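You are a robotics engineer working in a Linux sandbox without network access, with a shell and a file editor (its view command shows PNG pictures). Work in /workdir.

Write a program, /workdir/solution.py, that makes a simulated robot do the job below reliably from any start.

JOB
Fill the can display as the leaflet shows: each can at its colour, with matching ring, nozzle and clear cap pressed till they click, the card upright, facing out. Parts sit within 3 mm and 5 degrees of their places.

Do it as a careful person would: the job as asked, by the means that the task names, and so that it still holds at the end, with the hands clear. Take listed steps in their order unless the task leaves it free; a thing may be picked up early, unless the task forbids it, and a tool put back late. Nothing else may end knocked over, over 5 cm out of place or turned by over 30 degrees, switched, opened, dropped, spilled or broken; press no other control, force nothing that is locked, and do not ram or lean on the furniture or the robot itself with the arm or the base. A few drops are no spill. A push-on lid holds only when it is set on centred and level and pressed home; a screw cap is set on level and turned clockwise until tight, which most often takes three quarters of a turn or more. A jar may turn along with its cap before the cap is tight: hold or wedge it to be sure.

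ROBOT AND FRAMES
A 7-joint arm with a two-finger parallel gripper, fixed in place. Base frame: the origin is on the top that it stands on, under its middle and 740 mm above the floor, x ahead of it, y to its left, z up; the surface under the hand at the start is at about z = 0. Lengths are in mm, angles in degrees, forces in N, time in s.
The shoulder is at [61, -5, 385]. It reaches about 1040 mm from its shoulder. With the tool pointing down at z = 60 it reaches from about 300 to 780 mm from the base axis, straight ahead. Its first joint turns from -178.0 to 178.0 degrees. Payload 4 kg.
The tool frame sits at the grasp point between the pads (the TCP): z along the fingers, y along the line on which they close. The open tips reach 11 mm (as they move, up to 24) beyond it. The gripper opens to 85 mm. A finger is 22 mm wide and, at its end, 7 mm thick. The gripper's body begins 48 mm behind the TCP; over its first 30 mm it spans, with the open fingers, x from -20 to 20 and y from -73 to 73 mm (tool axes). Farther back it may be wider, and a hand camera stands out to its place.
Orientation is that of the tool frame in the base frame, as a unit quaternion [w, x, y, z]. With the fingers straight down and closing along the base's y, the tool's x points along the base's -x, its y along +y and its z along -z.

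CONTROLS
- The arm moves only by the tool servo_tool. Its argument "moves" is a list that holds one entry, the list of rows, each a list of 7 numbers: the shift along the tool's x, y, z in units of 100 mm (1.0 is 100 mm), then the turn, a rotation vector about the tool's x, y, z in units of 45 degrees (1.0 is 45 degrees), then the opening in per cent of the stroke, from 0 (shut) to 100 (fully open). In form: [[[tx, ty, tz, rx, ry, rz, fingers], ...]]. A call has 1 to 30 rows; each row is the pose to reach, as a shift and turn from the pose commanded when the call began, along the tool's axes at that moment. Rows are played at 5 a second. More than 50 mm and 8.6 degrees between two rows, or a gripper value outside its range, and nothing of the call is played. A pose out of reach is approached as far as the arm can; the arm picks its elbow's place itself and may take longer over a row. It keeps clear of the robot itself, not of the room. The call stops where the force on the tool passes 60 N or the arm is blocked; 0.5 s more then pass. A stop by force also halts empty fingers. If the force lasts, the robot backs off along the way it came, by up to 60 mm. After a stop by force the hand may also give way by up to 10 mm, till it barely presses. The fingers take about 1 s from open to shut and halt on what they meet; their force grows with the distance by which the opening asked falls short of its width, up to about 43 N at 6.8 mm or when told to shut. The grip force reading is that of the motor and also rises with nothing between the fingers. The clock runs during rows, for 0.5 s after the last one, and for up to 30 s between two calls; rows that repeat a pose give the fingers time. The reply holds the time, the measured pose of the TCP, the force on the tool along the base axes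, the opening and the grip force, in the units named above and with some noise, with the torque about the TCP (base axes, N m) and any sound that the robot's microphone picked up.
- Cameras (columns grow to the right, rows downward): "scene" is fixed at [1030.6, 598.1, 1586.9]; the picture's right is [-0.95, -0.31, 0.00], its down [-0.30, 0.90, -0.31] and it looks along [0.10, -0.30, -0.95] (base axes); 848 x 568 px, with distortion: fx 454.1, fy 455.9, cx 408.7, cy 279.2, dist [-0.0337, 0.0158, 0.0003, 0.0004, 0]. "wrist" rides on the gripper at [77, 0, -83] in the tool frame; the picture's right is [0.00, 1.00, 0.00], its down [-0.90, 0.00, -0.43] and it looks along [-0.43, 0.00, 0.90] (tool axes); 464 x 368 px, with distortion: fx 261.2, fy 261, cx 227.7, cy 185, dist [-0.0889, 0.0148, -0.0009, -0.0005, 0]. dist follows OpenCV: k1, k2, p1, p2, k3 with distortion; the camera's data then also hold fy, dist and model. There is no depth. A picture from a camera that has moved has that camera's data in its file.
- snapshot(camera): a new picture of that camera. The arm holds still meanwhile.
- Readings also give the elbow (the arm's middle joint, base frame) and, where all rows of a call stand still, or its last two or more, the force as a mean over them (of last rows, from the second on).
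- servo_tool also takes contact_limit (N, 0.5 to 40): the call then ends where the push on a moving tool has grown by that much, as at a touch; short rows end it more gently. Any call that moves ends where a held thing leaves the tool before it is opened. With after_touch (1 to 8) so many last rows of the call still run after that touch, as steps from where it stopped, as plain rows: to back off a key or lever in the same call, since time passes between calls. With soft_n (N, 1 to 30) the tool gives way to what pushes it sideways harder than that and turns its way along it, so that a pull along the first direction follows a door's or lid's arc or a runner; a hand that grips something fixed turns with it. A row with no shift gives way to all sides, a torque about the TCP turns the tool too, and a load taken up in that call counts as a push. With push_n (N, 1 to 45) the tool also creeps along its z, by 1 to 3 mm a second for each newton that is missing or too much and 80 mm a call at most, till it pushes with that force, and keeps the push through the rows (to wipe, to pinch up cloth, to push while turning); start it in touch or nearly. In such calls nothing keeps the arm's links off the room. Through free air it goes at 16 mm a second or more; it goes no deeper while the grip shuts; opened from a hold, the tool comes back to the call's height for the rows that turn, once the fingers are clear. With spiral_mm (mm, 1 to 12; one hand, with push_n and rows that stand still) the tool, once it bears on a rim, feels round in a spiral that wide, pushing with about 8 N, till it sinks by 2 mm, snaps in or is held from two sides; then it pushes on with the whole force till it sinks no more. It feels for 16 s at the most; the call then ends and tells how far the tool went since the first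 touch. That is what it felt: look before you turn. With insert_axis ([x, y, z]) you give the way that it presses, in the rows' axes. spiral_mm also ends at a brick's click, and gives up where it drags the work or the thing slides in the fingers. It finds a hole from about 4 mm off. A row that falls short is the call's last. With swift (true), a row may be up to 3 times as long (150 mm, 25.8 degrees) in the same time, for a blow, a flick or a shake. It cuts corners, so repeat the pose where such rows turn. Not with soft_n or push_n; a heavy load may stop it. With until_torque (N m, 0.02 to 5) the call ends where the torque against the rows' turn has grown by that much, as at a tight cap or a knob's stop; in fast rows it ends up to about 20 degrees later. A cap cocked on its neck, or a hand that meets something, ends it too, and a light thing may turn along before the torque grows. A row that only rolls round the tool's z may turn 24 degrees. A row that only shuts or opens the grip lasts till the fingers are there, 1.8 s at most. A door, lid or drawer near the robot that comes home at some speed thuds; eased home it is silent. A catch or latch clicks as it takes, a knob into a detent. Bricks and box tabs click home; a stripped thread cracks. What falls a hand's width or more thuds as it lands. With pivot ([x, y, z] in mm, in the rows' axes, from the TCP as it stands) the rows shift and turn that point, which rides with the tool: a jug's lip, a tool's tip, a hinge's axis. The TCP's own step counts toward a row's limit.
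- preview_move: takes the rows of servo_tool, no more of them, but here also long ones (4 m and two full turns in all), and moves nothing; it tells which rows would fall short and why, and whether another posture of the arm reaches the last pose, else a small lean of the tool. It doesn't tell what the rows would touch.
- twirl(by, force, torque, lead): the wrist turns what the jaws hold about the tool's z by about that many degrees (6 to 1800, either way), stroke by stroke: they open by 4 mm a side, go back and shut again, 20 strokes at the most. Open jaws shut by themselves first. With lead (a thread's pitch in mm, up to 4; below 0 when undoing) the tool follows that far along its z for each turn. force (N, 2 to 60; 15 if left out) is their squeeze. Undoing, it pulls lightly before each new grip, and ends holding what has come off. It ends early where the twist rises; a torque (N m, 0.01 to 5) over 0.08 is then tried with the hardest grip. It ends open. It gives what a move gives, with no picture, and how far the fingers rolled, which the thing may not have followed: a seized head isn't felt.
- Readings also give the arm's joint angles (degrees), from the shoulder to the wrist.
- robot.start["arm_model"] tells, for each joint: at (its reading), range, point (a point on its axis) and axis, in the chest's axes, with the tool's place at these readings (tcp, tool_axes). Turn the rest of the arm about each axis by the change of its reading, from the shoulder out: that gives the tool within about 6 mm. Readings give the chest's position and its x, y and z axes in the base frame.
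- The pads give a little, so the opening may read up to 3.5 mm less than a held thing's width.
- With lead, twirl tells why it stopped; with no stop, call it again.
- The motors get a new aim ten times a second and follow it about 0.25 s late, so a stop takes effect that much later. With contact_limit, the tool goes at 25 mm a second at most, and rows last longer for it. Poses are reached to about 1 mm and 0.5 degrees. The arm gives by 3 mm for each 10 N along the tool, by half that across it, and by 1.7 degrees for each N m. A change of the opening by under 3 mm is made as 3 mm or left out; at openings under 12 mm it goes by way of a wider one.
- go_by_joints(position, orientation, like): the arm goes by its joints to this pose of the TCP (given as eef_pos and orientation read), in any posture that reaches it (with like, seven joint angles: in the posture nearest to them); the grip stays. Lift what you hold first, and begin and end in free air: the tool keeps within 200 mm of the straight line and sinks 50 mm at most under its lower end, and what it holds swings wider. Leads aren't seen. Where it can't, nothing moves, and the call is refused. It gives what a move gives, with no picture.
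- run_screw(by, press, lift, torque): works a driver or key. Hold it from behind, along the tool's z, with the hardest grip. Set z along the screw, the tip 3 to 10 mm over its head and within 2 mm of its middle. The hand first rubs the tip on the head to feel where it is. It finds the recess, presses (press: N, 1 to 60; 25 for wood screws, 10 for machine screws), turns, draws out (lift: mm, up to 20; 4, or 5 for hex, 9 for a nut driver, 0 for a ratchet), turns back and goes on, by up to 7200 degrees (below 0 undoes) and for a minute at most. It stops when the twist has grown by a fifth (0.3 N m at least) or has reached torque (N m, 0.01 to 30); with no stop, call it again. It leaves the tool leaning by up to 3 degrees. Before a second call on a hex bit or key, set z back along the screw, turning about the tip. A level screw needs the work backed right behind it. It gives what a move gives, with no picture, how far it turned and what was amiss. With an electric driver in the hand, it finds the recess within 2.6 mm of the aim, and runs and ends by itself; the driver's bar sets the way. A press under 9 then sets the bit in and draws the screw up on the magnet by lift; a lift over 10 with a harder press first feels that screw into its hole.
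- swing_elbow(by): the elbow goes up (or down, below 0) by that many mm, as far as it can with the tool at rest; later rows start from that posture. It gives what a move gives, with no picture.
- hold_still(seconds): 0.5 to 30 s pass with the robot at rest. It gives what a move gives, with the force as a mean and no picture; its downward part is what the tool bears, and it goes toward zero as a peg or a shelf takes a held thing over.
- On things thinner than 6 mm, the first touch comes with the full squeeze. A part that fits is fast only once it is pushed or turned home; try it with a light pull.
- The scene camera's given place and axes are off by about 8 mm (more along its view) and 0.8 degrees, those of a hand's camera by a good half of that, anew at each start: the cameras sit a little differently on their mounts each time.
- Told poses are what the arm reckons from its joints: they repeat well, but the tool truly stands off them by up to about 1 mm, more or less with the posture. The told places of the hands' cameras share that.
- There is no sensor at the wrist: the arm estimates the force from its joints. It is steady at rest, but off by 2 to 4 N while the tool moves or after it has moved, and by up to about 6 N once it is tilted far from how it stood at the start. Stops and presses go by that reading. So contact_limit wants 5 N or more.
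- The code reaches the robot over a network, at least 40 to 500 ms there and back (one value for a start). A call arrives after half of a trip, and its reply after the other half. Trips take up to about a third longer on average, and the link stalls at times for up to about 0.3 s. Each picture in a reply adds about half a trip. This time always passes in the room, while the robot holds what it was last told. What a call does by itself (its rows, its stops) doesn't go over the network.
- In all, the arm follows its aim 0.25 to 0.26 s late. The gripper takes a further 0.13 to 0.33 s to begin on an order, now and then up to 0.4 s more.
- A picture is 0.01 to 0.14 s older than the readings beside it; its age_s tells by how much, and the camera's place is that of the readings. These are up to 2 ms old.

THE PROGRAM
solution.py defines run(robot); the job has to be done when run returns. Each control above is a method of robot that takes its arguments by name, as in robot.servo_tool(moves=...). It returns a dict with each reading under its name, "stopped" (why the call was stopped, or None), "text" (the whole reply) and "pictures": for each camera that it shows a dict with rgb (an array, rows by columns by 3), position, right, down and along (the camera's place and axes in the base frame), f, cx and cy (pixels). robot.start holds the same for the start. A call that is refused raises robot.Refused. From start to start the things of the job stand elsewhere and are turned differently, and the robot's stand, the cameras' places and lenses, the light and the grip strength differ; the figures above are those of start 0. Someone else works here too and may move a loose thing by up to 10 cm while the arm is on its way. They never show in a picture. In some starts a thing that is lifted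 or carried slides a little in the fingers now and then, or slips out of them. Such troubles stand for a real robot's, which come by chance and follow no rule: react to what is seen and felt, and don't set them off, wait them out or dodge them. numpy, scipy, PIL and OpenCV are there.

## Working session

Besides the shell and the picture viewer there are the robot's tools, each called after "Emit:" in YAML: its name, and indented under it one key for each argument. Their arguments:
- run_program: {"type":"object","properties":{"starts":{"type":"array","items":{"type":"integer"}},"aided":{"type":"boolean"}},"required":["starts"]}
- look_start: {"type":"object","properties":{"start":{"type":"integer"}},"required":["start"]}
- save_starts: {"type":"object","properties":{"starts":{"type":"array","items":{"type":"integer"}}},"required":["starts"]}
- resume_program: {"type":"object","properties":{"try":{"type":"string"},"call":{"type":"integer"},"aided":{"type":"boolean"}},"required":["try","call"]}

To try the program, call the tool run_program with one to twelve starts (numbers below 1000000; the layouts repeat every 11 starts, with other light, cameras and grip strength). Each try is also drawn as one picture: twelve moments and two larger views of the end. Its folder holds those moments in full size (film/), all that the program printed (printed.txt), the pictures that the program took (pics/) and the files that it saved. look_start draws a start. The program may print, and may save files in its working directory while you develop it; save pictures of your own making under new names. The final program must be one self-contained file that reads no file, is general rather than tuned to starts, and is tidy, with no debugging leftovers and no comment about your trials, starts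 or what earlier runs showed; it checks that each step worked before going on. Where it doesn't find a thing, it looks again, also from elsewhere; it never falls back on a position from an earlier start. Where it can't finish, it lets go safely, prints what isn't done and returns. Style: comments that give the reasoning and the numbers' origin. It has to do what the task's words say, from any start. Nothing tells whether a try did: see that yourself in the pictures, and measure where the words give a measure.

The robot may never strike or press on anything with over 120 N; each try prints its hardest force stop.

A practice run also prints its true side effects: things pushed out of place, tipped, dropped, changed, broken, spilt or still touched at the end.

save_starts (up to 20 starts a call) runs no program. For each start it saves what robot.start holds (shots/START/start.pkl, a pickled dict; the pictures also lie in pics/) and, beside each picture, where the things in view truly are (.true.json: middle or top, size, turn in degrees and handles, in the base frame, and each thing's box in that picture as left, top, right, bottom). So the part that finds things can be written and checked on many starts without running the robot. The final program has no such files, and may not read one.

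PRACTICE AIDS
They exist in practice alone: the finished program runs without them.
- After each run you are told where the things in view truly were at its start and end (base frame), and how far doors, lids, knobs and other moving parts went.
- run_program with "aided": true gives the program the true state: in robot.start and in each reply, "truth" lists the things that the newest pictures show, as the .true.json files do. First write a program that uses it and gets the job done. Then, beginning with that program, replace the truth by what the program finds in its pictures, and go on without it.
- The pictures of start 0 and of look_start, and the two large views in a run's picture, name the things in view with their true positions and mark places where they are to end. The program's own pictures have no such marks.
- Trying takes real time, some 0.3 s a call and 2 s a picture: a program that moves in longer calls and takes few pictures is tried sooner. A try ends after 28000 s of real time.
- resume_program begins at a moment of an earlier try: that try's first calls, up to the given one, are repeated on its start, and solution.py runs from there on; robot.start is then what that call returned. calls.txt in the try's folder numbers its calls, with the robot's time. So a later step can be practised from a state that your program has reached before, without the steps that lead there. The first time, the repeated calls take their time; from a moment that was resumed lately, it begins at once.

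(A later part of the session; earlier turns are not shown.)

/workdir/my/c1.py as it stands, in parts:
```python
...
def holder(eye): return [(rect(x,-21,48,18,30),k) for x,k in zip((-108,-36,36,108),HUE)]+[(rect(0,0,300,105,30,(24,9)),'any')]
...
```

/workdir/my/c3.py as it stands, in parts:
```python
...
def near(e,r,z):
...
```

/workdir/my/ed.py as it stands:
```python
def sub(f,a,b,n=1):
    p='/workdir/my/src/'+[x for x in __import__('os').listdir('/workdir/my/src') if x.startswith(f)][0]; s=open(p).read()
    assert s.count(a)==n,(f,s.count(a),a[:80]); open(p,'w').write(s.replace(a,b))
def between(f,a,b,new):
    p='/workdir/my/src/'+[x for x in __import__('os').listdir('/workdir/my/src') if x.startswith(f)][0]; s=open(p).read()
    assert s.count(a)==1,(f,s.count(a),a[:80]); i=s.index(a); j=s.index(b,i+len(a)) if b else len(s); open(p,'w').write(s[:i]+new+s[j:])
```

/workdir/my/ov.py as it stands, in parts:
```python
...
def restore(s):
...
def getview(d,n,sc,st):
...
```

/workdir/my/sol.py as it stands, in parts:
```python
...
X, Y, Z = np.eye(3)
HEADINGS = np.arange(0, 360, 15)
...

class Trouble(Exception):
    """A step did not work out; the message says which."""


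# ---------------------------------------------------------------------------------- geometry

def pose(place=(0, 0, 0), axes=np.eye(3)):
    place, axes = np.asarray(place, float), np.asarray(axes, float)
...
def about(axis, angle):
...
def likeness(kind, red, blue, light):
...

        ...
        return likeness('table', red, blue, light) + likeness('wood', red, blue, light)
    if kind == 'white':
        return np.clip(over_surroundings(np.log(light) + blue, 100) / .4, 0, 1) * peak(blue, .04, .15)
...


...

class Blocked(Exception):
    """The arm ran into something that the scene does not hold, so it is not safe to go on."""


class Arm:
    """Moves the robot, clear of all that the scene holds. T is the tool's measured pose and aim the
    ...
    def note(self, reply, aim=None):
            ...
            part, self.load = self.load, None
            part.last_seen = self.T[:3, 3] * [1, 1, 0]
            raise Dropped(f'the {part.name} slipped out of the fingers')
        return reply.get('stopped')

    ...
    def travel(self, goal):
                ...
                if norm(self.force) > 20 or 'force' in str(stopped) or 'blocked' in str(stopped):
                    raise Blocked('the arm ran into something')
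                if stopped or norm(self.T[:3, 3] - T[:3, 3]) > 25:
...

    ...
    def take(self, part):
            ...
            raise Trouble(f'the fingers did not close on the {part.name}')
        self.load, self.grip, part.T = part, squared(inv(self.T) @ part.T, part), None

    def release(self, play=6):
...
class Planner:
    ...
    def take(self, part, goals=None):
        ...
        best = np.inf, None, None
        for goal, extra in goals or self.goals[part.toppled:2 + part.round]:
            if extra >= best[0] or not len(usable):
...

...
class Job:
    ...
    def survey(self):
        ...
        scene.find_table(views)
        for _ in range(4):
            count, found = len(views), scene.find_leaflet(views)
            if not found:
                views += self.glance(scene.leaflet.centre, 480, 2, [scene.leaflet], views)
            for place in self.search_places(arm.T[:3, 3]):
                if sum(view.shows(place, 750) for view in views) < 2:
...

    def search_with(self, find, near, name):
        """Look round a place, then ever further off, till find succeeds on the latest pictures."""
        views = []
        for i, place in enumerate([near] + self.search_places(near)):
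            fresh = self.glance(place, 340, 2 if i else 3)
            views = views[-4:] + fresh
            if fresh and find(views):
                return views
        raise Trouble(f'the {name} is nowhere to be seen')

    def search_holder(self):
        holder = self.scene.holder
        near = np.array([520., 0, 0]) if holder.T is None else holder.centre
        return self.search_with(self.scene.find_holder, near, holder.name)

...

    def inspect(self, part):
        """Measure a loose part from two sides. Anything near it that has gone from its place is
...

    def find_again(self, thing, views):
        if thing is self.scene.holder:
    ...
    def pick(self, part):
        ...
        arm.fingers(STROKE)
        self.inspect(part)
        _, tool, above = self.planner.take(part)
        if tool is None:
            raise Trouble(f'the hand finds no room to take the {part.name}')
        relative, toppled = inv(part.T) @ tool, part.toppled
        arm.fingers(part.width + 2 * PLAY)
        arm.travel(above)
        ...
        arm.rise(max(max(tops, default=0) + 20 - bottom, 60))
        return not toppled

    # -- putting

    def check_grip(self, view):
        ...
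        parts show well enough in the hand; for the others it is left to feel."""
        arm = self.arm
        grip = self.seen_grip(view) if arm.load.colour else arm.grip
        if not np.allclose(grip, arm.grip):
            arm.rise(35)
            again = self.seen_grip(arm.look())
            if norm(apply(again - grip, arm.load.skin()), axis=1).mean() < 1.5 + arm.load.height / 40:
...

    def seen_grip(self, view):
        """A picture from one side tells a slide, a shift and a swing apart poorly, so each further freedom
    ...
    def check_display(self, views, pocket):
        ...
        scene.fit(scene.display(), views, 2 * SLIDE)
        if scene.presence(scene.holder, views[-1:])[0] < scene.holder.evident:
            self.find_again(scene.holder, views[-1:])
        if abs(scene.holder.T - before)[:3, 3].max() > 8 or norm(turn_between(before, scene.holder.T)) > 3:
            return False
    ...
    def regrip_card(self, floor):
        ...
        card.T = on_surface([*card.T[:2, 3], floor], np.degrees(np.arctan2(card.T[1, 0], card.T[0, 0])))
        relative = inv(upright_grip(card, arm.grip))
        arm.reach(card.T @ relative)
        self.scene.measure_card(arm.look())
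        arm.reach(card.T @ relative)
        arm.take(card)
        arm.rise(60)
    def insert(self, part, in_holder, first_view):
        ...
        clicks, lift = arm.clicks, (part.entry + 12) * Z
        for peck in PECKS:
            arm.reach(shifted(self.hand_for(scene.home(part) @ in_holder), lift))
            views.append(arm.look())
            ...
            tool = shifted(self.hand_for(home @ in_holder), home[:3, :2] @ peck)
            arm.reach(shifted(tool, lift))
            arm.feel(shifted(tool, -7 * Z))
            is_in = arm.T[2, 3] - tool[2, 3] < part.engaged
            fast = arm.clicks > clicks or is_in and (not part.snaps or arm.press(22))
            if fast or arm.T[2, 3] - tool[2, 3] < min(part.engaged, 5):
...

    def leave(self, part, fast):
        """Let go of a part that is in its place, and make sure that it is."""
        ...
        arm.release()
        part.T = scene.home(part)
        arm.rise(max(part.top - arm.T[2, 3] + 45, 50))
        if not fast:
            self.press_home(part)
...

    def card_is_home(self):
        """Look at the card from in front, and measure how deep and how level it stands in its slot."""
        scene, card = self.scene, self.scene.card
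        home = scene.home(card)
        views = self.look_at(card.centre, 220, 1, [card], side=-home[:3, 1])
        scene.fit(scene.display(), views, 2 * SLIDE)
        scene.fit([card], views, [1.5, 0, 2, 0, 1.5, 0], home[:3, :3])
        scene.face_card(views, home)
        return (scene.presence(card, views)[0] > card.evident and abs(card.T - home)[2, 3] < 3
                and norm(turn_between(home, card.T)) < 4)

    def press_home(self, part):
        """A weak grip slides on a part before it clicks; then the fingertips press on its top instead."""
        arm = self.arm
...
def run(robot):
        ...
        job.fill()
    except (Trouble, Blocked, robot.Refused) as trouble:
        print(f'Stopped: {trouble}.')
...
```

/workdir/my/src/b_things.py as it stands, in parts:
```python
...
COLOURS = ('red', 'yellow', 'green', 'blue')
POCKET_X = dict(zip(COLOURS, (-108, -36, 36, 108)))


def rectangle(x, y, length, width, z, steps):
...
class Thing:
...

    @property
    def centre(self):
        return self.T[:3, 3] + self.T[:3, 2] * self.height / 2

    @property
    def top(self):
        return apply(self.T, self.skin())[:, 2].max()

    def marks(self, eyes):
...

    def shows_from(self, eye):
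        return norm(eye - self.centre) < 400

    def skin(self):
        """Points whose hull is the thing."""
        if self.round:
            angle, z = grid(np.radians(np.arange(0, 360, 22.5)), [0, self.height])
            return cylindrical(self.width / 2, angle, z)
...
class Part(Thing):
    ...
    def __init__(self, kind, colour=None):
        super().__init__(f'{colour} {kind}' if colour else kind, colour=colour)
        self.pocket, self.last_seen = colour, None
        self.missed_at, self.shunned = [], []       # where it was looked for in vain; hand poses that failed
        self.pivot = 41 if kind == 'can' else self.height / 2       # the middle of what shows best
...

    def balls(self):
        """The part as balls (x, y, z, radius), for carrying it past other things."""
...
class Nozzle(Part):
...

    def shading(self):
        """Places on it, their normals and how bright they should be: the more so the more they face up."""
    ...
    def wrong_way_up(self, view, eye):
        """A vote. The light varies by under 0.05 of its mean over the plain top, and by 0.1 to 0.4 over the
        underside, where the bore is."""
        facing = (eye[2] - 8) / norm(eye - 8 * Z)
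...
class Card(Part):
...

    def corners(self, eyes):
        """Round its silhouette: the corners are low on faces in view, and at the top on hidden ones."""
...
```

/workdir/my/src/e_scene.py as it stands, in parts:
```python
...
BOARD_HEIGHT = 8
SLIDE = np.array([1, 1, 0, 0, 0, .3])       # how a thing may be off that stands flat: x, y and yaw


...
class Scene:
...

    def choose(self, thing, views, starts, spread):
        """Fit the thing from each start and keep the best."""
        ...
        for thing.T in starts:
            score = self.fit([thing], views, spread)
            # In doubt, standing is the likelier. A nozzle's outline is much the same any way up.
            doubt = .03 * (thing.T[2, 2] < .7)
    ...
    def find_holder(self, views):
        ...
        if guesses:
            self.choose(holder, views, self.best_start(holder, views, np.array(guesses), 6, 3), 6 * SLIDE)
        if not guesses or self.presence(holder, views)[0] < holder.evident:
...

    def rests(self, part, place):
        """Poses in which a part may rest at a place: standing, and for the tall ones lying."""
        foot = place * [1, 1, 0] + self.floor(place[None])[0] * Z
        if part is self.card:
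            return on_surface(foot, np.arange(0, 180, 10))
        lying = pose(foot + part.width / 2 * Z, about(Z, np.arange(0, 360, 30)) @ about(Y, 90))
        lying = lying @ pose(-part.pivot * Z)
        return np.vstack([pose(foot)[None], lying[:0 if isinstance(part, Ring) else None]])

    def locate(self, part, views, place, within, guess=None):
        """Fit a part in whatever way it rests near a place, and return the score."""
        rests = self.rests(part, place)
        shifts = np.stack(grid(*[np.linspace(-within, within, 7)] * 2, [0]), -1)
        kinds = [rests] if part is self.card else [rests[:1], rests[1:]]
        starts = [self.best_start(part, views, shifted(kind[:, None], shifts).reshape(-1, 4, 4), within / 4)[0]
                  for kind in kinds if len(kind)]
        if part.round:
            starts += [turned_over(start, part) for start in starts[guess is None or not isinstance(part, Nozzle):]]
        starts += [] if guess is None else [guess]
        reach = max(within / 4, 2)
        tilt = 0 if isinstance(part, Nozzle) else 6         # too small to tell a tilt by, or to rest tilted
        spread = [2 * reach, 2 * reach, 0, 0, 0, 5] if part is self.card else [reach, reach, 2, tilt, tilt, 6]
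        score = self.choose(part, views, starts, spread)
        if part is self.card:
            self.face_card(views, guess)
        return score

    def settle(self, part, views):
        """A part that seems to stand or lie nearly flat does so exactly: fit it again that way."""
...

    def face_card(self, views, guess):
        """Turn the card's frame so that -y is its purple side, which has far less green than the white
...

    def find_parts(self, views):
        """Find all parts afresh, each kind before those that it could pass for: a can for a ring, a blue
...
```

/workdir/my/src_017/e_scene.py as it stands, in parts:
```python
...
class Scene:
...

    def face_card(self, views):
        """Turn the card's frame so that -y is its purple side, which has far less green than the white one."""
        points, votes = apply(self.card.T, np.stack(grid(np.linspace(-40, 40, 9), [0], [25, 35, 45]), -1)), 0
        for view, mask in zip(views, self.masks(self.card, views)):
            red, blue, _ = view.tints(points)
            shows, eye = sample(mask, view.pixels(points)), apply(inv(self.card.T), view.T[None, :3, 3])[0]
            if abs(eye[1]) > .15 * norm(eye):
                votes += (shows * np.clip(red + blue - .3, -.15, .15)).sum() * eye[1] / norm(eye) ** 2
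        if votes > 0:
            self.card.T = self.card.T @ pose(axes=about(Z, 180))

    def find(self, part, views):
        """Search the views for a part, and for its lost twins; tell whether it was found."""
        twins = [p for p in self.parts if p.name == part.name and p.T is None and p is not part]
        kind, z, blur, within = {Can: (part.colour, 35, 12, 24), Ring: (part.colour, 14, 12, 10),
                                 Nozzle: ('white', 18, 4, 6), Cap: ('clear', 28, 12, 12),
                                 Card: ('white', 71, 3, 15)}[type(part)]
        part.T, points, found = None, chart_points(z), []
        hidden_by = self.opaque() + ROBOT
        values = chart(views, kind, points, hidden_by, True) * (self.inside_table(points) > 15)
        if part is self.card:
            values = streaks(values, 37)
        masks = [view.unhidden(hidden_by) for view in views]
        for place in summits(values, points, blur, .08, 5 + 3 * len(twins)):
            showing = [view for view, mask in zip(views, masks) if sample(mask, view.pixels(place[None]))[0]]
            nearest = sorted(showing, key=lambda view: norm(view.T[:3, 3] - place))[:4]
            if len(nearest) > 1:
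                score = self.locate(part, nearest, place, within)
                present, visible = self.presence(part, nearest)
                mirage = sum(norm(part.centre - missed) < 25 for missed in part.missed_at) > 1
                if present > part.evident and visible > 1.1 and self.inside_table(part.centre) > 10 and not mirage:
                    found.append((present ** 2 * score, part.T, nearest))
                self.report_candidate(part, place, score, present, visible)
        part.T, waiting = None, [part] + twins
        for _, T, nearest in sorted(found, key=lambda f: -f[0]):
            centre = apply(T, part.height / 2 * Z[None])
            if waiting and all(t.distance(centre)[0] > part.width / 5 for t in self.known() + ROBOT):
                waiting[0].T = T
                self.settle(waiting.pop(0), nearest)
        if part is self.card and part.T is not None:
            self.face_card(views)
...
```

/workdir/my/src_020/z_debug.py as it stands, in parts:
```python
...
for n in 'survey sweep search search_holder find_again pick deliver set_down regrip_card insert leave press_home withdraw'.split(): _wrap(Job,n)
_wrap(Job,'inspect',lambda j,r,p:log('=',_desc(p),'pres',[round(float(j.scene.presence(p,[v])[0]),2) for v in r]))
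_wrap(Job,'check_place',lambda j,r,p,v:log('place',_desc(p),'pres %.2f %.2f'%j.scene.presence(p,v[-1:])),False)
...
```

```bash
cd /workdir/my; cat > t57.py <<'EOF'
from ov import *
import re
def measure(card,views,grip,wz,wp):
    x,z,p=grid(np.arange(-8,8,.25),np.arange(-8,4.),np.arange(-8,8.1,.5))
    # about the pads' middle
    at=pose([0,0,60]); M=at@pose(np.c_[x,0*x,z],about(Y,p))@inv(at)
    sc=sum(v.match(card.ends,inv(v.T)@v.tool@grip@M,BLURS[1],v.unhidden(hand=False),True) for v in views)/len(views)
    c=abs(x)*.5+wz*abs(z)+wp*abs(p); i=(sc-c).argmax()
    return grip@M[i],(x[i],z[i],p[i],round(sc[i]))
for d in sorted(glob.glob('/workdir/runs/01[6-9]_*')+glob.glob('/workdir/runs/020_*')):
    if not os.path.exists(d+'/states.pkl'): continue
    S=pickle.load(open(d+'/states.pkl','rb')); prev=None
    for l in open(d+'/log.txt'):
        m=re.search(r'^ *(\d+) .* grip .* card \[(.*?)\].* ERR \[(.*?)\] tilt (\d+)/(\d+)',l)
        if not m: continue
        n=int(m.group(1)); sc=restore(S[n]); v=getview(d,n,sc,S[n]); h=v.held[0]; h.sunk=0; grip=inv(v.tool)@h.T
        if abs(grip[0,2])>.1: continue
        true=np.array(m.group(2).split(),float)-np.array(m.group(3).split(),float)
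        out=[]
        for wz,wp in ((.5,.5),(1.5,1.5)):
            g,x=measure(h,[v],grip,wz,wp); T=v.tool@g; out.append('%s e%s'%(np.array(x),((T[:3,3]+T[:3,2]*32.5-true)@h.T[:3,:3])))
        print(d[-11:],n,'e0',(h.centre-true)@h.T[:3,:3],'tilt',m.group(4),m.group(5),*out)
EOF
python t57.py
```

```text
/017_start0 564 e0 [-0.2  0.9 -0.1] tilt 3 3 [-0.5  0.   0.  30. ] e[-0.7  0.9 -0.1] [-0.5  0.   0.  30. ] e[-0.7  0.9 -0.1]
/017_start0 566 e0 [0.  0.8 0.3] tilt 3 3 [ 4.  -1.   4.5 48. ] e[ 1.9  0.8 -0.6] [-0.5  0.   0.  41. ] e[-0.5  0.8  0.3]
018_start20 717 e0 [ 2.9  0.1 -0.1] tilt 0 0 [-2.  0.  1. 16.] e[ 0.4  0.1 -0.1] [-2.2  0.   0.5 15. ] e[ 0.4  0.1 -0.1]
018_start20 727 e0 [-7.1 -0.7 -0.4] tilt 0 0 [-4.5  3.  -6.5 23. ] e[-8.5 -0.7  2.7] [ 7.2  0.   0.  18. ] e[ 0.2 -0.7 -0.4]
018_start20 740 e0 [-6.6 -0.2  0.4] tilt 3 3 [ 6.   0.  -0.5 48. ] e[-0.3 -0.2  0.4] [ 6.  0.  0. 48.] e[-0.6 -0.2  0.4]
018_start20 742 e0 [-7.2 -0.6 -0.1] tilt 3 3 [-5.8 -8.   2.5 47. ] e[-14.1  -0.6  -8.1] [-5.8 -8.   2.5 47. ] e[-14.1  -0.6  -8.1]
018_start20 747 e0 [-7.5 -0.2 -0.5] tilt 3 4 [-5.2 -7.   3.  48. ] e[-14.2  -0.2  -7.5] [-5.2 -7.   3.  48. ] e[-14.2  -0.2  -7.5]
018_start20 752 e0 [-8.3  0.3 -0.3] tilt 3 4 [-5.2 -5.   4.  47. ] e[-15.5   0.3  -5.2] [-5.2 -5.   4.  47. ] e[-15.5   0.3  -5.2]
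018_start20 757 e0 [-8.9 -0.2 -0.8] tilt 3 4 [-4.8 -7.   3.5 46. ] e[-15.3  -0.2  -7.8] [-5. -6.  4. 45.] e[-15.8  -0.2  -6.8]
018_start20 762 e0 [-8.1  0.3 -0.8] tilt 3 4 [-5. -5.  3. 48.] e[-14.6   0.3  -5.7] [-5. -5.  3. 48.] e[-14.6   0.3  -5.7]
018_start20 767 e0 [-9.3  0.1 -1.6] tilt 3 7 [-4.8 -1.   4.5 45. ] e[-16.2   0.1  -2.6] [-4.8 -1.   4.5 45. ] e[-16.2   0.1  -2.6]
018_start20 772 e0 [-10.   -0.4  -1.9] tilt 3 7 [-4.5 -2.   4.5 44. ] e[-16.7  -0.4  -3.8] [-4.8 -1.   4.5 43. ] e[-16.9  -0.4  -2.8]
018_start20 777 e0 [-9.6  0.3 -1.3] tilt 3 7 [-4.2 -1.   4.  44. ] e[-15.8   0.3  -2.2] [-4.2 -1.   4.  44. ] e[-15.8   0.3  -2.2]
018_start20 782 e0 [-10.   -1.   -2.2] tilt 3 8 [-4.5 -1.   5.  45. ] e[-16.9  -1.   -3.1] [-4.8  0.   5.  44. ] e[-17.2  -1.   -2.1]
018_start20 787 e0 [-9.6  0.2 -1.8] tilt 3 7 [-4.2 -1.   5.  45. ] e[-16.2   0.2  -2.6] [-4.5  0.   5.  43. ] e[-16.4   0.2  -1.6]
020_start36 591 e0 [ 1.6 -0.3 -0.1] tilt 4 4 [-8. -1. -8. 54.] e[-2.6 -0.3 -0.8] [-0.5  0.   0.  44. ] e[ 1.1 -0.3 -0.1]
020_start36 593 e0 [ 0.5  0.3 -0.1] tilt 4 4 [-8. -1. -8. 43.] e[-3.6  0.3 -0.9] [-0.2  0.   0.  33. ] e[ 0.3  0.3 -0.1]
020_start37 553 e0 [-1.6  0.  -0.2] tilt 4 4 [ 1.2  0.   0.  46. ] e[-0.4  0.  -0.2] [ 1.2  0.   0.  46. ] e[-0.4  0.  -0.2]
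020_start37 555 e0 [-0.8 -0.1  0.6] tilt 4 4 [ 1.2  0.   0.5 44. ] e[ 0.2 -0.1  0.6] [ 1.2  0.   0.  43. ] e[ 0.4 -0.1  0.6]
020_start37 560 e0 [-0.6  0.1 -0.4] tilt 4 4 [ 0.8 -1.   1.  43. ] e[-0.3  0.1 -1.4] [ 1.2  0.   0.  42. ] e[ 0.6  0.1 -0.4]
020_start37 565 e0 [-1.  -0.1 -0.1] tilt 4 4 [ 1.2  0.   0.  41. ] e[ 0.3 -0.1 -0.1] [ 1.2  0.   0.  41. ] e[ 0.3 -0.1 -0.1]
020_start37 570 e0 [-1.3 -0.2 -0.2] tilt 4 4 [ 0.2 -2.   1.5 43. ] e[-1.8 -0.2 -2.2] [ 1.2  0.   0.  42. ] e[-0.1 -0.2 -0.2]
020_start41 636 e0 [ 1.3  0.3 -0.7] tilt 4 4 [ 5.5  0.   6.  54. ] e[ 3.9  0.3 -0.5] [ 5.5  0.   6.  54. ] e[ 3.9  0.3 -0.5]
020_start41 638 e0 [ 0.9 -0.1 -0.6] tilt 4 4 [ 5.8  3.   8.  58. ] e[ 2.9 -0.1  2.6] [ 5.5  0.   6.  53. ] e[ 3.6 -0.1 -0.5]
020_start42 631 e0 [-4.  -0.  -0.1] tilt 4 4 [ 3.2  1.   0.  52. ] e[-0.8 -0.   0.9] [ 3.2  1.   0.  52. ] e[-0.8 -0.   0.9]
020_start42 633 e0 [-4.  -0.1 -0.2] tilt 4 4 [-3.8  0.  -7.  52. ] e[-4.4 -0.1 -0. ] [ 3.2  1.   0.  45. ] e[-0.7 -0.1  0.8]
020_start42 638 e0 [-6.1 -0.5 -0.7] tilt 4 5 [-1.5  1.  -8.  55. ] e[-3.7 -0.5  0.5] [ 3.2  1.  -3.5 50. ] e[-1.1 -0.5  0.3]
020_start42 643 e0 [-6.1 -0.7 -1.1] tilt 4 6 [-0.5  1.  -8.  52. ] e[-2.8 -0.7  0.1] [-0.5  1.  -8.  52. ] e[-2.8 -0.7  0.1]
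020_start42 648 e0 [-7.1 -0.8 -2.3] tilt 4 8 [ 1.  3. -8. 52.] e[-2.3 -0.8  1. ] [ 3.  2. -7. 51.] e[-0.7 -0.8 -0.1]
020_start42 654 e0 [-7.7 -0.1 -1.6] tilt 4 9 [ 3.  2. -8. 48.] e[-0.9 -0.1  0.6] [ 3.  2. -8. 48.] e[-0.9 -0.1  0.6]
020_start42 659 e0 [-7.3 -0.1 -2.2] tilt 4 10 [ 3.  3. -8. 47.] e[-0.5 -0.1  1.1] [ 3.  3. -8. 47.] e[-0.5 -0.1  1.1]
020_start42 664 e0 [-8.  -1.  -1.6] tilt 4 10 [ 2.8  3.  -8.  50. ] e[-1.4 -1.   1.6] [ 2.8  3.  -8.  50. ] e[-1.4 -1.   1.6]
```

```bash
cd /workdir/my; sed -i 's/x,z,p=grid(np.arange(-8,8,.25),np.arange(-8,4.),np.arange(-8,8.1,.5))/x,z,p=grid(np.arange(-9,9,.25),[0.],[0.])/; s/for wz,wp in ((.5,.5),(1.5,1.5))/for wz,wp in ((.5,.5),)/' t57.py; python t57.py | cut -c1-120
```

```text
/017_start0 564 e0 [-0.2  0.9 -0.1] tilt 3 3 [-0.5  0.   0.  32. ] e[-0.7  0.9 -0.1]
/017_start0 566 e0 [0.  0.8 0.3] tilt 3 3 [-0.5  0.   0.  42. ] e[-0.5  0.8  0.3]
018_start20 717 e0 [ 2.9  0.1 -0.1] tilt 0 0 [-2.8  0.   0.  16. ] e[ 0.2  0.1 -0.1]
018_start20 727 e0 [-7.1 -0.7 -0.4] tilt 0 0 [ 7.2  0.   0.  19. ] e[ 0.2 -0.7 -0.4]
018_start20 740 e0 [-6.6 -0.2  0.4] tilt 3 3 [ 6.  0.  0. 50.] e[-0.6 -0.2  0.4]
018_start20 742 e0 [-7.2 -0.6 -0.1] tilt 3 3 [ 6.  0.  0. 30.] e[-1.2 -0.6 -0.1]
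018_start20 747 e0 [-7.5 -0.2 -0.5] tilt 3 4 [-5.8  0.   0.  26. ] e[-13.3  -0.2  -0.5]
018_start20 752 e0 [-8.3  0.3 -0.3] tilt 3 4 [-5.5  0.   0.  23. ] e[-13.8   0.3  -0.3]
018_start20 757 e0 [-8.9 -0.2 -0.8] tilt 3 4 [-5.5  0.   0.  20. ] e[-14.4  -0.2  -0.8]
018_start20 762 e0 [-8.1  0.3 -0.8] tilt 3 4 [-5.  0.  0. 27.] e[-13.1   0.3  -0.8]
018_start20 767 e0 [-9.3  0.1 -1.6] tilt 3 7 [-9.  0.  0. 20.] e[-18.3   0.1  -1.6]
018_start20 772 e0 [-10.   -0.4  -1.9] tilt 3 7 [-9.  0.  0. 20.] e[-19.   -0.4  -1.9]
018_start20 777 e0 [-9.6  0.3 -1.3] tilt 3 7 [-9.  0.  0. 21.] e[-18.6   0.3  -1.3]
018_start20 782 e0 [-10.   -1.   -2.2] tilt 3 8 [-9.  0.  0. 19.] e[-19.   -1.   -2.2]
018_start20 787 e0 [-9.6  0.2 -1.8] tilt 3 7 [-9.  0.  0. 22.] e[-18.6   0.2  -1.8]
020_start36 591 e0 [ 1.6 -0.3 -0.1] tilt 4 4 [-0.5  0.   0.  46. ] e[ 1.1 -0.3 -0.1]
020_start36 593 e0 [ 0.5  0.3 -0.1] tilt 4 4 [-0.2  0.   0.  35. ] e[ 0.3  0.3 -0.1]
020_start37 553 e0 [-1.6  0.  -0.2] tilt 4 4 [ 1.2  0.   0.  48. ] e[-0.4  0.  -0.2]
020_start37 555 e0 [-0.8 -0.1  0.6] tilt 4 4 [ 1.2  0.   0.  46. ] e[ 0.4 -0.1  0.6]
020_start37 560 e0 [-0.6  0.1 -0.4] tilt 4 4 [ 1.2  0.   0.  45. ] e[ 0.6  0.1 -0.4]
020_start37 565 e0 [-1.  -0.1 -0.1] tilt 4 4 [ 1.2  0.   0.  44. ] e[ 0.3 -0.1 -0.1]
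020_start37 570 e0 [-1.3 -0.2 -0.2] tilt 4 4 [ 1.2  0.   0.  44. ] e[-0.1 -0.2 -0.2]
020_start41 636 e0 [ 1.3  0.3 -0.7] tilt 4 4 [-1.2  0.   0.  39. ] e[ 0.   0.3 -0.7]
020_start41 638 e0 [ 0.9 -0.1 -0.6] tilt 4 4 [-0.8  0.   0.  32. ] e[ 0.2 -0.1 -0.6]
020_start42 631 e0 [-4.  -0.  -0.1] tilt 4 4 [ 3.5  0.   0.  48. ] e[-0.5 -0.  -0.1]
020_start42 633 e0 [-4.  -0.1 -0.2] tilt 4 4 [ 3.5  0.   0.  39. ] e[-0.5 -0.1 -0.2]
020_start42 638 e0 [-6.1 -0.5 -0.7] tilt 4 5 [ 7.8  0.   0.  20. ] e[ 1.7 -0.5 -0.7]
020_start42 643 e0 [-6.1 -0.7 -1.1] tilt 4 6 [ 7.5  0.   0.  16. ] e[ 1.4 -0.7 -1.1]
020_start42 648 e0 [-7.1 -0.8 -2.3] tilt 4 8 [ 1.5  0.   0.  14. ] e[-5.6 -0.8 -2.3]
020_start42 654 e0 [-7.7 -0.1 -1.6] tilt 4 9 [ 0.5  0.   0.  18. ] e[-7.2 -0.1 -1.6]
020_start42 659 e0 [-7.3 -0.1 -2.2] tilt 4 10 [ 0.5  0.   0.  22. ] e[-6.8 -0.1 -2.2]
020_start42 664 e0 [-8.  -1.  -1.6] tilt 4 10 [ 1.  0.  0. 21.] e[-7.  -1.  -1.6]
```

```bash
cd /workdir/my; cat > e2.py <<'EOF'
from ed import *
sub('a', '''class Trouble(Exception):
    """A step did not work out; the message says which."""
''', '''class Trouble(Exception):
    """A step did not work out, but may be tried again; the message says which."""


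class Halt(Exception):
    """It is not safe, or of no use, to go on."""
''')
sub('f', '''class Blocked(Exception):
    """The arm ran into something that the scene does not hold, so it is not safe to go on."""


''', '')
sub('f', "raise Blocked(", "raise Halt(")
sub('h', "(Trouble, Blocked, robot.Refused)", "(Trouble, Halt, robot.Refused)", 2)
sub('f', "            part.last_seen = self.T[:3, 3] * [1, 1, 0]\n", "            part.last_seen, part.along = self.T[:3, 3] * [1, 1, 0], (self.T @ self.grip)[:3, 0]\n")
sub('f', "        self.load, self.grip, part.T = part, squared(inv(self.T) @ part.T, part), None\n",
    "        self.load, self.grip = part, squared(inv(self.T) @ part.T, part)\n        part.T, part.sunk = None, 0\n")
sub('b', "        self.pocket, self.last_seen = colour, None\n", "        self.pocket, self.last_seen, self.along = colour, None, X       # along: its x axis when last seen\n")
sub('b', '''    def shows_from(self, eye):
        return norm(eye - self.centre) < 400
''', '''    def shows_from(self, eye):
        return norm(eye - self.centre) < 400

    def leeway(self, reach):
        """How far a fit may take it along and about the base axes, from a start that is this near."""
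        return reach * SLIDE
''')
sub('b', "POCKET_X = dict(zip(COLOURS, (-108, -36, 36, 108)))\n", "POCKET_X = dict(zip(COLOURS, (-108, -36, 36, 108)))\nSLIDE = np.array([1, 1, 0, 0, 0, .3])       # how a thing may be off that stands flat: x, y and yaw\n")
sub('e', "SLIDE = np.array([1, 1, 0, 0, 0, .3])       # how a thing may be off that stands flat: x, y and yaw\n", "")
sub('b', '''    def balls(self):''', '''    def leeway(self, reach):
        return [reach, reach, 2, 6, 6, 6]

    def wrong_way_up(self, view, eye):
        """A vote, for parts whose outline is much the same either way up."""
        return 0

    def balls(self):''')
sub('b', '''    def shading(self):''', '''    def leeway(self, reach):
        return [reach, reach, 2, 0, 0, 6]           # too small to tell a tilt by, or to rest tilted

    def shading(self):''')
sub('b', '''A vote. The light varies by under 0.05 of its mean over the plain top, and by 0.1 to 0.4 over the
        underside, where the bore is.''', '''The light varies by under 0.05 of its mean over the plain top, and by 0.1 to 0.4 over the
        underside, where the bore is.''')
sub('b', '''    def corners(self, eyes):''', '''    def leeway(self, reach):
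        askew = self.lying or self.sunk > 0
        return [2 * reach, 2 * reach, 2 * askew, 3 * askew, 3 * askew, 5]

    def corners(self, eyes):''')
sub('d', '''    if kind == 'white':''', '''    if kind == 'other':
        return 1 - likeness('bare', red, blue, light)
    if kind == 'white':''')
sub('e', "    def choose(self, thing, views, starts, spread):", "    def choose(self, thing, views, starts, reach):")
sub('e', "            score = self.fit([thing], views, spread)\n            # In doubt", "            score = self.fit([thing], views, thing.leeway(reach))\n            # In doubt")
sub('e', "np.array(guesses), 6, 3), 6 * SLIDE)", "np.array(guesses), 6, 3), 6)")
between('e', "    def rests(self, part, place):", "    def settle(self", '''    def rests(self, part, place):
        """The poses in which a part may stand at a place, and those in which it may lie there."""
        foot = place * [1, 1, 0] + self.floor(place[None])[0] * Z
        standing = on_surface(foot, [0] if part.round else np.arange(0, 180, 10))
        lying = on_surface(foot + part.width / 2 * Z, HEADINGS[::2] if part.round else HEADINGS[:12])
        lying = lying @ pose(part.pivot * Y, about(X, 90))
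        return [standing] if isinstance(part, Ring) else [standing, lying]

    def locate(self, part, views, place, within, guess=None):
        """Fit a part in whatever way it rests near a place, and return the score."""
        shifts = np.stack(grid(*[np.linspace(-within, within, 7)] * 2, [0]), -1)
        starts = [self.best_start(part, views, shifted(rests[:, None], shifts).reshape(-1, 4, 4), within / 4)[0]
                  for rests in self.rests(part, place)]
        if isinstance(part, (Can, Cap)):
            starts.append(turned_over(starts[1], part))
        score = self.choose(part, views, starts + [guess] * (guess is not None), max(within / 4, 2))
        if part is self.card:
            self.face_card(views)
        return score

    def right_way_up(self, part, views):
        if sum(part.wrong_way_up(view, apply(inv(part.T), view.T[None, :3, 3])[0]) for view in views) > 0:
            part.T = turned_over(part.T, part)

''')
between('e', "    def face_card(self, views, guess):", "    def find_parts(self", '''    def face_card(self, views):
        """Of the four ways in which the card fills its outline, take the one that suits its print. The
        purple face has far less green than the white back, and a white headline across its upper part.
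        Where neither shows, the card is taken to point as it did, and not to stand on its head."""
        card, masks = self.card, self.masks(self.card, views)
        bands = np.stack(grid([44, 48, 52, 21, 17, 13], [0], np.linspace(-40, 40, 17))[::-1], -1)

        def merit(T):
            votes = .015 * T[:3, 0] @ card.along + .04 * T[2, 2]
            for view, mask in zip(views, masks):
                eye = apply(inv(T), view.T[None, :3, 3])[0] - card.pivot * Z
                facing, (red, blue, light) = -eye[1] / norm(eye), view.tints(apply(T, bands))
                purple = np.clip(red + blue - .3, -.15, .15).mean()
                headline = np.log(np.divide(*light.reshape(2, -1).mean(1))) * (facing > .3 and purple > 0)
                if abs(facing) > .15:
                    shows = sample(mask, view.pixels(apply(T, bands))).mean()
                    votes += (purple + headline * (shows > .9)) * shows * facing * 200 / norm(eye)
            return votes

        ways = card.T @ pose(axes=about(Z, [0, 180]))
        card.T = max([*ways, *turned_over(ways, card)], key=merit)

    def find(self, part, views):
        """Search the views for a part, and for its lost twins; tell whether it was found."""
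        # The sign that gives each away, the height at which it lies, its size, and how near it is to the part.
        signs = {Can: [(part.colour, 35, 12, 24)], Ring: [(part.colour, 14, 12, 10)], Nozzle: [('white', 18, 4, 6)],
                 Cap: [('clear', 28, 12, 12)], Card: [('white', 71, 3, 15), ('other', 8, 20, 18)]}
        return any(self.find_by(part, views, *sign) for sign in signs[type(part)])

    def find_by(self, part, views, kind, z, blur, within):
        twins = [p for p in self.parts if p.name == part.name and p.T is None and p is not part]
        part.T, part.sunk, points, found = None, 0, chart_points(z), []
        hidden_by = self.known() + ROBOT
        values = chart(views, kind, points, hidden_by, True) * (self.inside_table(points) > 15)
        if part is self.card and kind == 'white':
            values = streaks(values, 37)
        masks = [view.unhidden(hidden_by) for view in views]
        for place in summits(values, points, blur, .08, 5 + 3 * len(twins)):
            showing = [view for view, mask in zip(views, masks) if sample(mask, view.pixels(place[None]))[0]]
            nearest = sorted(showing, key=lambda view: norm(view.T[:3, 3] - place))[:4]
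            if len(nearest) > 1:
                score = self.locate(part, nearest, place, within)
                present, visible = self.presence(part, nearest)
                present *= self.painted(part, nearest)
                mirage = sum(norm(part.centre - missed) < 25 for missed in part.missed_at) > 1
                if present > part.evident and visible > 1.1 and self.inside_table(part.centre) > 20 and not mirage:
                    found.append((present ** 2 * score, part.T, nearest))
                self.report_candidate(part, place, score, present, visible)
        part.T, waiting = None, [part] + twins
        for _, T, nearest in sorted(found, key=lambda f: -f[0]):
            centre = apply(T, part.height / 2 * Z[None])
            if waiting and all(t.distance(centre)[0] > part.width / 5 for t in self.known() + ROBOT):
                waiting[0].T = T
                self.settle(waiting.pop(0), nearest)
        return part.T is not None

''')
sub('g', "        for goal, extra in goals or self.goals[part.toppled:2 + part.round]:", "        for goal, extra in goals or self.goals[part.needs_standing:2 + part.round]:")
sub('b', '''    def leeway(self, reach):
        return [reach, reach, 2, 6, 6, 6]
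''', '''    @property
    def needs_standing(self):
        """Standing it up first shows which way up it is, and allows a grip that is firm enough for the push."""
        return self.snaps and self.toppled

    def leeway(self, reach):
        return [reach, reach, 2, 6, 6, 6]
''')
# ---- job
sub('h', '''        for _ in range(4):
            count, found = len(views), scene.find_leaflet(views)
            if not found:
                views += self.glance(scene.leaflet.centre, 480, 2, [scene.leaflet], views)
''', '''        # A guess that has stood up to further looks needs less merit.
        for enough in (1.1, .95, .8, .65):
            count, found = len(views), scene.find_leaflet(views) > enough
            if not found:
                views += self.glance(scene.leaflet.centre, 480, 2, [scene.leaflet], views, -.3 * scene.leaflet.T[:3, 1])
''')
between('h', "    def search_with(self", "    def search_holder", '''    def search_with(self, find, near, name):
        """Look round a place, then ever further off, till find succeeds on the latest pictures. A second
        round looks at the same places from other sides."""
        views, places = [], [near] + self.search_places(near)
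        seen = [[] for _ in places]
        for place, earlier in list(zip(places, seen)) * 2:
            fresh = self.glance(place, 340, 2 + (place is near), earlier=earlier)
            earlier += fresh
            views = views[-4:] + fresh
            if fresh and find(views):
                return views
        raise Halt(f'the {name} is nowhere to be seen')

''')
between('h', "    def inspect(self, part):", "    def find_again", '''    def examine(self, part):
        """Measure a loose part from two sides; from two more if it shows faintly or does not stand.
        Return the pictures, and whether they bear it out."""
        scene, distance, needed = self.scene, 165 + part.height / 2, part.evident
        views = self.look_at(part.centre, distance, 2, [part])
        scene.locate(part, views, part.centre, 8 + part.height / 10, part.T)
        present = scene.presence(part, views)[0]
        if present > needed / 2 and (present < needed or part.toppled):
            # Which way up a lying nozzle or cap is shows only at its ends.
            end = .5 * part.T[:3, 2] * (part.snaps and part.lying)
            for side in (end, -end):
                views += self.look_at(part.centre, distance, 1, [part], views, side)
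            scene.locate(part, views, part.centre, 8, part.T)
            needed *= .75
        scene.right_way_up(part, views)
        present = scene.presence(part, views)[0] * scene.painted(part, views)
        return views, present > needed and not scene.gone(part, views)

    def inspect(self, part):
        """Make sure where a part is. Anything near it that has gone from its place is found again too,
        since it may now stand in the hand's way."""
        scene, part.missed_at = self.scene, []
        for _ in range(4):
            if part.T is None:
                self.search(part)
            part.last_seen = part.centre
            views, there = self.examine(part)
            if there:
                scene.settle(part, views)
                part.along = part.T[:3, 0]
                gone = [p for p in scene.known([part, scene.leaflet]) if not p.seated and scene.gone(p, views)]
                for other in gone:
                    self.find_again(other, views)
                if not gone or not scene.gone(part, self.look_at(part.centre, 200, 1, [part])):
                    return views
            part.missed_at.append(part.last_seen)
            scene.find(part, views)
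        raise Trouble(f'the {part.name} cannot be made out')

''')
sub('h', '''        self.inspect(part)
        _, tool, above''', '''        self.inspect(part)
        if part is scene.card:
            self.stand_card()
        _, tool, above''')
sub('h', "        relative, toppled = inv(part.T) @ tool, part.toppled\n", "        relative, may_insert = inv(part.T) @ tool, not part.needs_standing\n")
sub('h', "        return not toppled\n", "        return may_insert\n")
sub('h', '''        arm = self.arm
        grip = self.seen_grip(view) if arm.load.colour else arm.grip
''', '''        arm = self.arm
        if arm.load is self.scene.card:
            return self.check_card_grip(view)
        grip = self.seen_grip(view) if arm.load.colour else arm.grip
''')
sub('h', '''    def seen_grip(self, view):''', '''    def check_card_grip(self, view):
        """Measure where the card is along its length, if it hangs straight under the camera."""
        arm, held = self.arm, view.held[0]
        if abs(arm.grip[0, 2]) < .1:
            shifts = np.arange(-9, 9, .25)
            poses = held.T @ pose(np.outer(shifts, X))
            scores = view.match(held.ends, inv(view.T) @ poses, BLURS[1], view.unhidden(hand=False), True)
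            held.T = poses[(scores - abs(shifts) / 2).argmax()]
            arm.grip = inv(view.tool) @ held.T

    def seen_grip(self, view):''')
sub('h', '''        if scene.presence(scene.holder, views[-1:])[0] < scene.holder.evident:
            self.find_again(scene.holder, views[-1:])
        if abs(''', '''        present, visible = scene.presence(scene.holder, views[-1:], scene.holder.outline)
        if visible > .1 and present < .55:
            self.find_again(scene.holder, views[-1:])
            return False
        if abs(''')
sub('h', '''        relative = inv(upright_grip(card, arm.grip))
        arm.reach(card.T @ relative)
        self.scene.measure_card(arm.look())
        arm.reach(card.T @ relative)
''', '''        arm.reach(card.T @ inv(upright_grip(card, arm.grip)))
''')
sub('h', "        for peck in PECKS:\n", "        for peck in PECKS if part.round else PECKS[:3]:\n")
sub('h', '''            arm.reach(shifted(tool, lift))
            arm.feel(shifted(tool, -7 * Z))
''', '''            arm.reach(shifted(tool, lift))
            if part.round or self.lead_card_in(tool):
                arm.feel(shifted(tool, -7 * Z))
''')
sub('h', '''    def leave(self, part, fast):''', '''    def lead_card_in(self, tool):
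        """The slot is only 1.4 mm longer than the card, and chamfered only along its sides. So the card is
        tipped, one corner goes in well short of the slot's end and slides up to it, and the other follows."""
        arm = self.arm

        def tipped(along, lift):
            return tool @ arm.grip @ pose([along, 0, lift], about(Y, 4)) @ inv(arm.grip)

        arm.reach(tipped(-2.5, 22))
        if arm.feel(tipped(-2.5, 9.5)):
            return False
        arm.feel(tipped(1, 9.5))
        return not arm.feel(tipped(.7, 3))

    def leave(self, part, fast):''')
sub('h', "        part.T = scene.home(part)\n        arm.rise", "        part.T = scene.home(part)\n        part.sunk, part.along = max(scene.holder.height - part.seat_z, 0), part.T[:3, 0]\n        arm.rise")
between('h', "    def card_is_home(self):", "    def press_home", '''    def card_is_home(self):
        """Look at the card from in front, and measure how deep and how level it stands in its slot."""
        scene, card = self.scene, self.scene.card
        views = self.look_at(card.centre, 220, 2, [card], side=-.6 * card.T[:3, 1])
        scene.fit(scene.display(), views, 2 * SLIDE)
        home = scene.home(card)
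        scene.fit([card], views, [1.5, .7, 3, 1.5, 2, 0], home[:3, :3])
        scene.face_card(views)
        lean, tilt, yaw = abs(turn_between(home, card.T))
        return (scene.presence(card, views)[0] > card.evident and (card.T - home)[2, 3] < 3
                and tilt < 2.5 and max(lean, yaw) < 6)

''')
sub('h', '''    # -- putting
''', '''    def stand_card(self):
        pass

    # -- putting
''')
sub('z', "_wrap(Job,'inspect'", "_wrap(Job,'lead_card_in',lambda j,r,*a:log('led',r))\n_wrap(Job,'inspect'")
EOF
python e2.py; cat > t58.py <<'EOF'
# holder presence with the whole outline at display checks, true and shifted; card home; face_card on inspects; nozzle votes
from ov import *
import re
np.set_printoptions(precision=2)
pos=[];neg=[]; rng=np.random.default_rng(0)
for d in sorted(glob.glob('/workdir/runs/020_*'))[int(sys.argv[1])::2]:
    S=pickle.load(open(d+'/states.pkl','rb')); pics=[]
    for l in open(d+'/log.txt'):
        w=l.split()
        if ' pic ' in l: pics.append(int(w[0]))
        if ' display True' in l and rng.random()<.4:
            n=pics[-1]; sc=restore(S[n]); v=getview(d,n,sc,S[n]); h=sc.holder; p,vi=sc.presence(h,[v],h.outline); pos.append((round(float(p),2),round(float(vi),2),d[-2:],n))
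            a=rng.uniform(0,7); m=pose(rng.uniform(20,100)*np.array([np.cos(a),np.sin(a),0]))
            for t in sc.display(): t.T=m@t.T
            sc.fit(sc.display(),[v],2*SLIDE); p,vi=sc.presence(h,[v],h.outline); neg.append((round(float(p),2),round(float(vi),2),round(float(sc.presence(h,[v])[0]),2)))
        if ' = card' in l or ' = nozzle' in l:
            ns=pics[-l.count(',')-1:]; sc=restore(S[ns[-1]]); vs=[getview(d,n,sc,S[n]) for n in ns]
            if 'card' in l:
                T=sc.card.T; out=[]
                for s in (1,-1): sc.card.T=T; sc.card.along=s*T[:3,0]; sc.face_card(vs); out.append(np.diag(T[:3,:3].T@sc.card.T[:3,:3]).round().astype(int).tolist())
                print(d[-2:],ns,'card',out)
            else:
                p=min([p for p in sc.known() if p.name=='nozzle' and not p.seated],key=lambda p:sum(norm(v.pixels(p.centre[None])[0]-[228,150]) for v in vs)); T=p.T; sc.right_way_up(p,vs)
                if p.T is not T or p.toppled: print(d[-2:],ns,'nozzle flipped',p.T is not T)
print(len(pos),sorted(pos)[:7],sorted(p[1] for p in pos)[:5]); print(sorted(neg)[-12:])
EOF
(python t58.py 0 & python t58.py 1; wait) 2>&1 | tail -32
```

```text
35 [909, 912] card [[1, 1, 1], [1, 1, 1]]
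37 [528, 531] card [[1, 1, 1], [1, 1, 1]]
41 [606, 609] card [[1, 1, 1], [1, 1, 1]]
84 [(0.89, 0.29, '35', 124), (0.9, 0.41, '41', 413), (0.91, 0.38, '41', 476), (0.91, 0.71, '41', 187), (0.93, 0.46, '41', 445), (0.93, 0.49, '41', 273), (0.95, 0.52, '41', 360)] [0.15, 0.16, 0.22, 0.27, 0.27]
[(0.46, 0.41, -0.02), (0.47, 0.32, 0.01), (0.49, 0.35, 0.59), (0.49, 0.39, 0.38), (0.5, 0.3, 0.6), (0.51, 0.54, 0.33), (0.52, 0.47, -0.02), (0.62, 0.39, 0.02), (0.65, 0.38, 0.36), (0.68, 0.31, 0.24), (0.68, 0.63, 0.55), (0.71, 0.07, 0.0)]
26 [579, 582] card [[1, 1, 1], [1, 1, 1]]
36 [555, 557] card [[1, 1, 1], [1, 1, 1]]
36 [576, 578] card [[1, 1, 1], [1, 1, 1]]
38 [287, 289, 292, 295] nozzle flipped False
38 [315, 317, 319, 324] nozzle flipped True
38 [339, 342, 346, 350] nozzle flipped True
38 [374, 376] nozzle flipped True
42 [606, 608] card [[1, 1, 1], [-1, -1, 1]]
84 [(0.94, 0.24, '42', 495), (0.95, 0.24, '42', 493), (0.98, 0.37, '42', 633), (0.98, 0.38, '42', 638), (0.98, 0.38, '42', 643), (0.99, 0.52, '42', 149), (0.99, 0.53, '38', 147)] [0.24, 0.24, 0.27, 0.29, 0.3]
[(0.57, 0.8, 0.42), (0.59, 0.76, 0.43), (0.61, 0.71, 0.4), (0.65, 0.54, 0.53), (0.65, 0.61, 0.53), (0.65, 0.74, 0.54), (0.69, 0.41, 0.55), (0.7, 0.6, 0.53), (0.74, 0.48, 0.36), (0.74, 0.7, 0.49), (0.78, 0.41, 0.22), (0.79, 0.53, 0.43)]
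```

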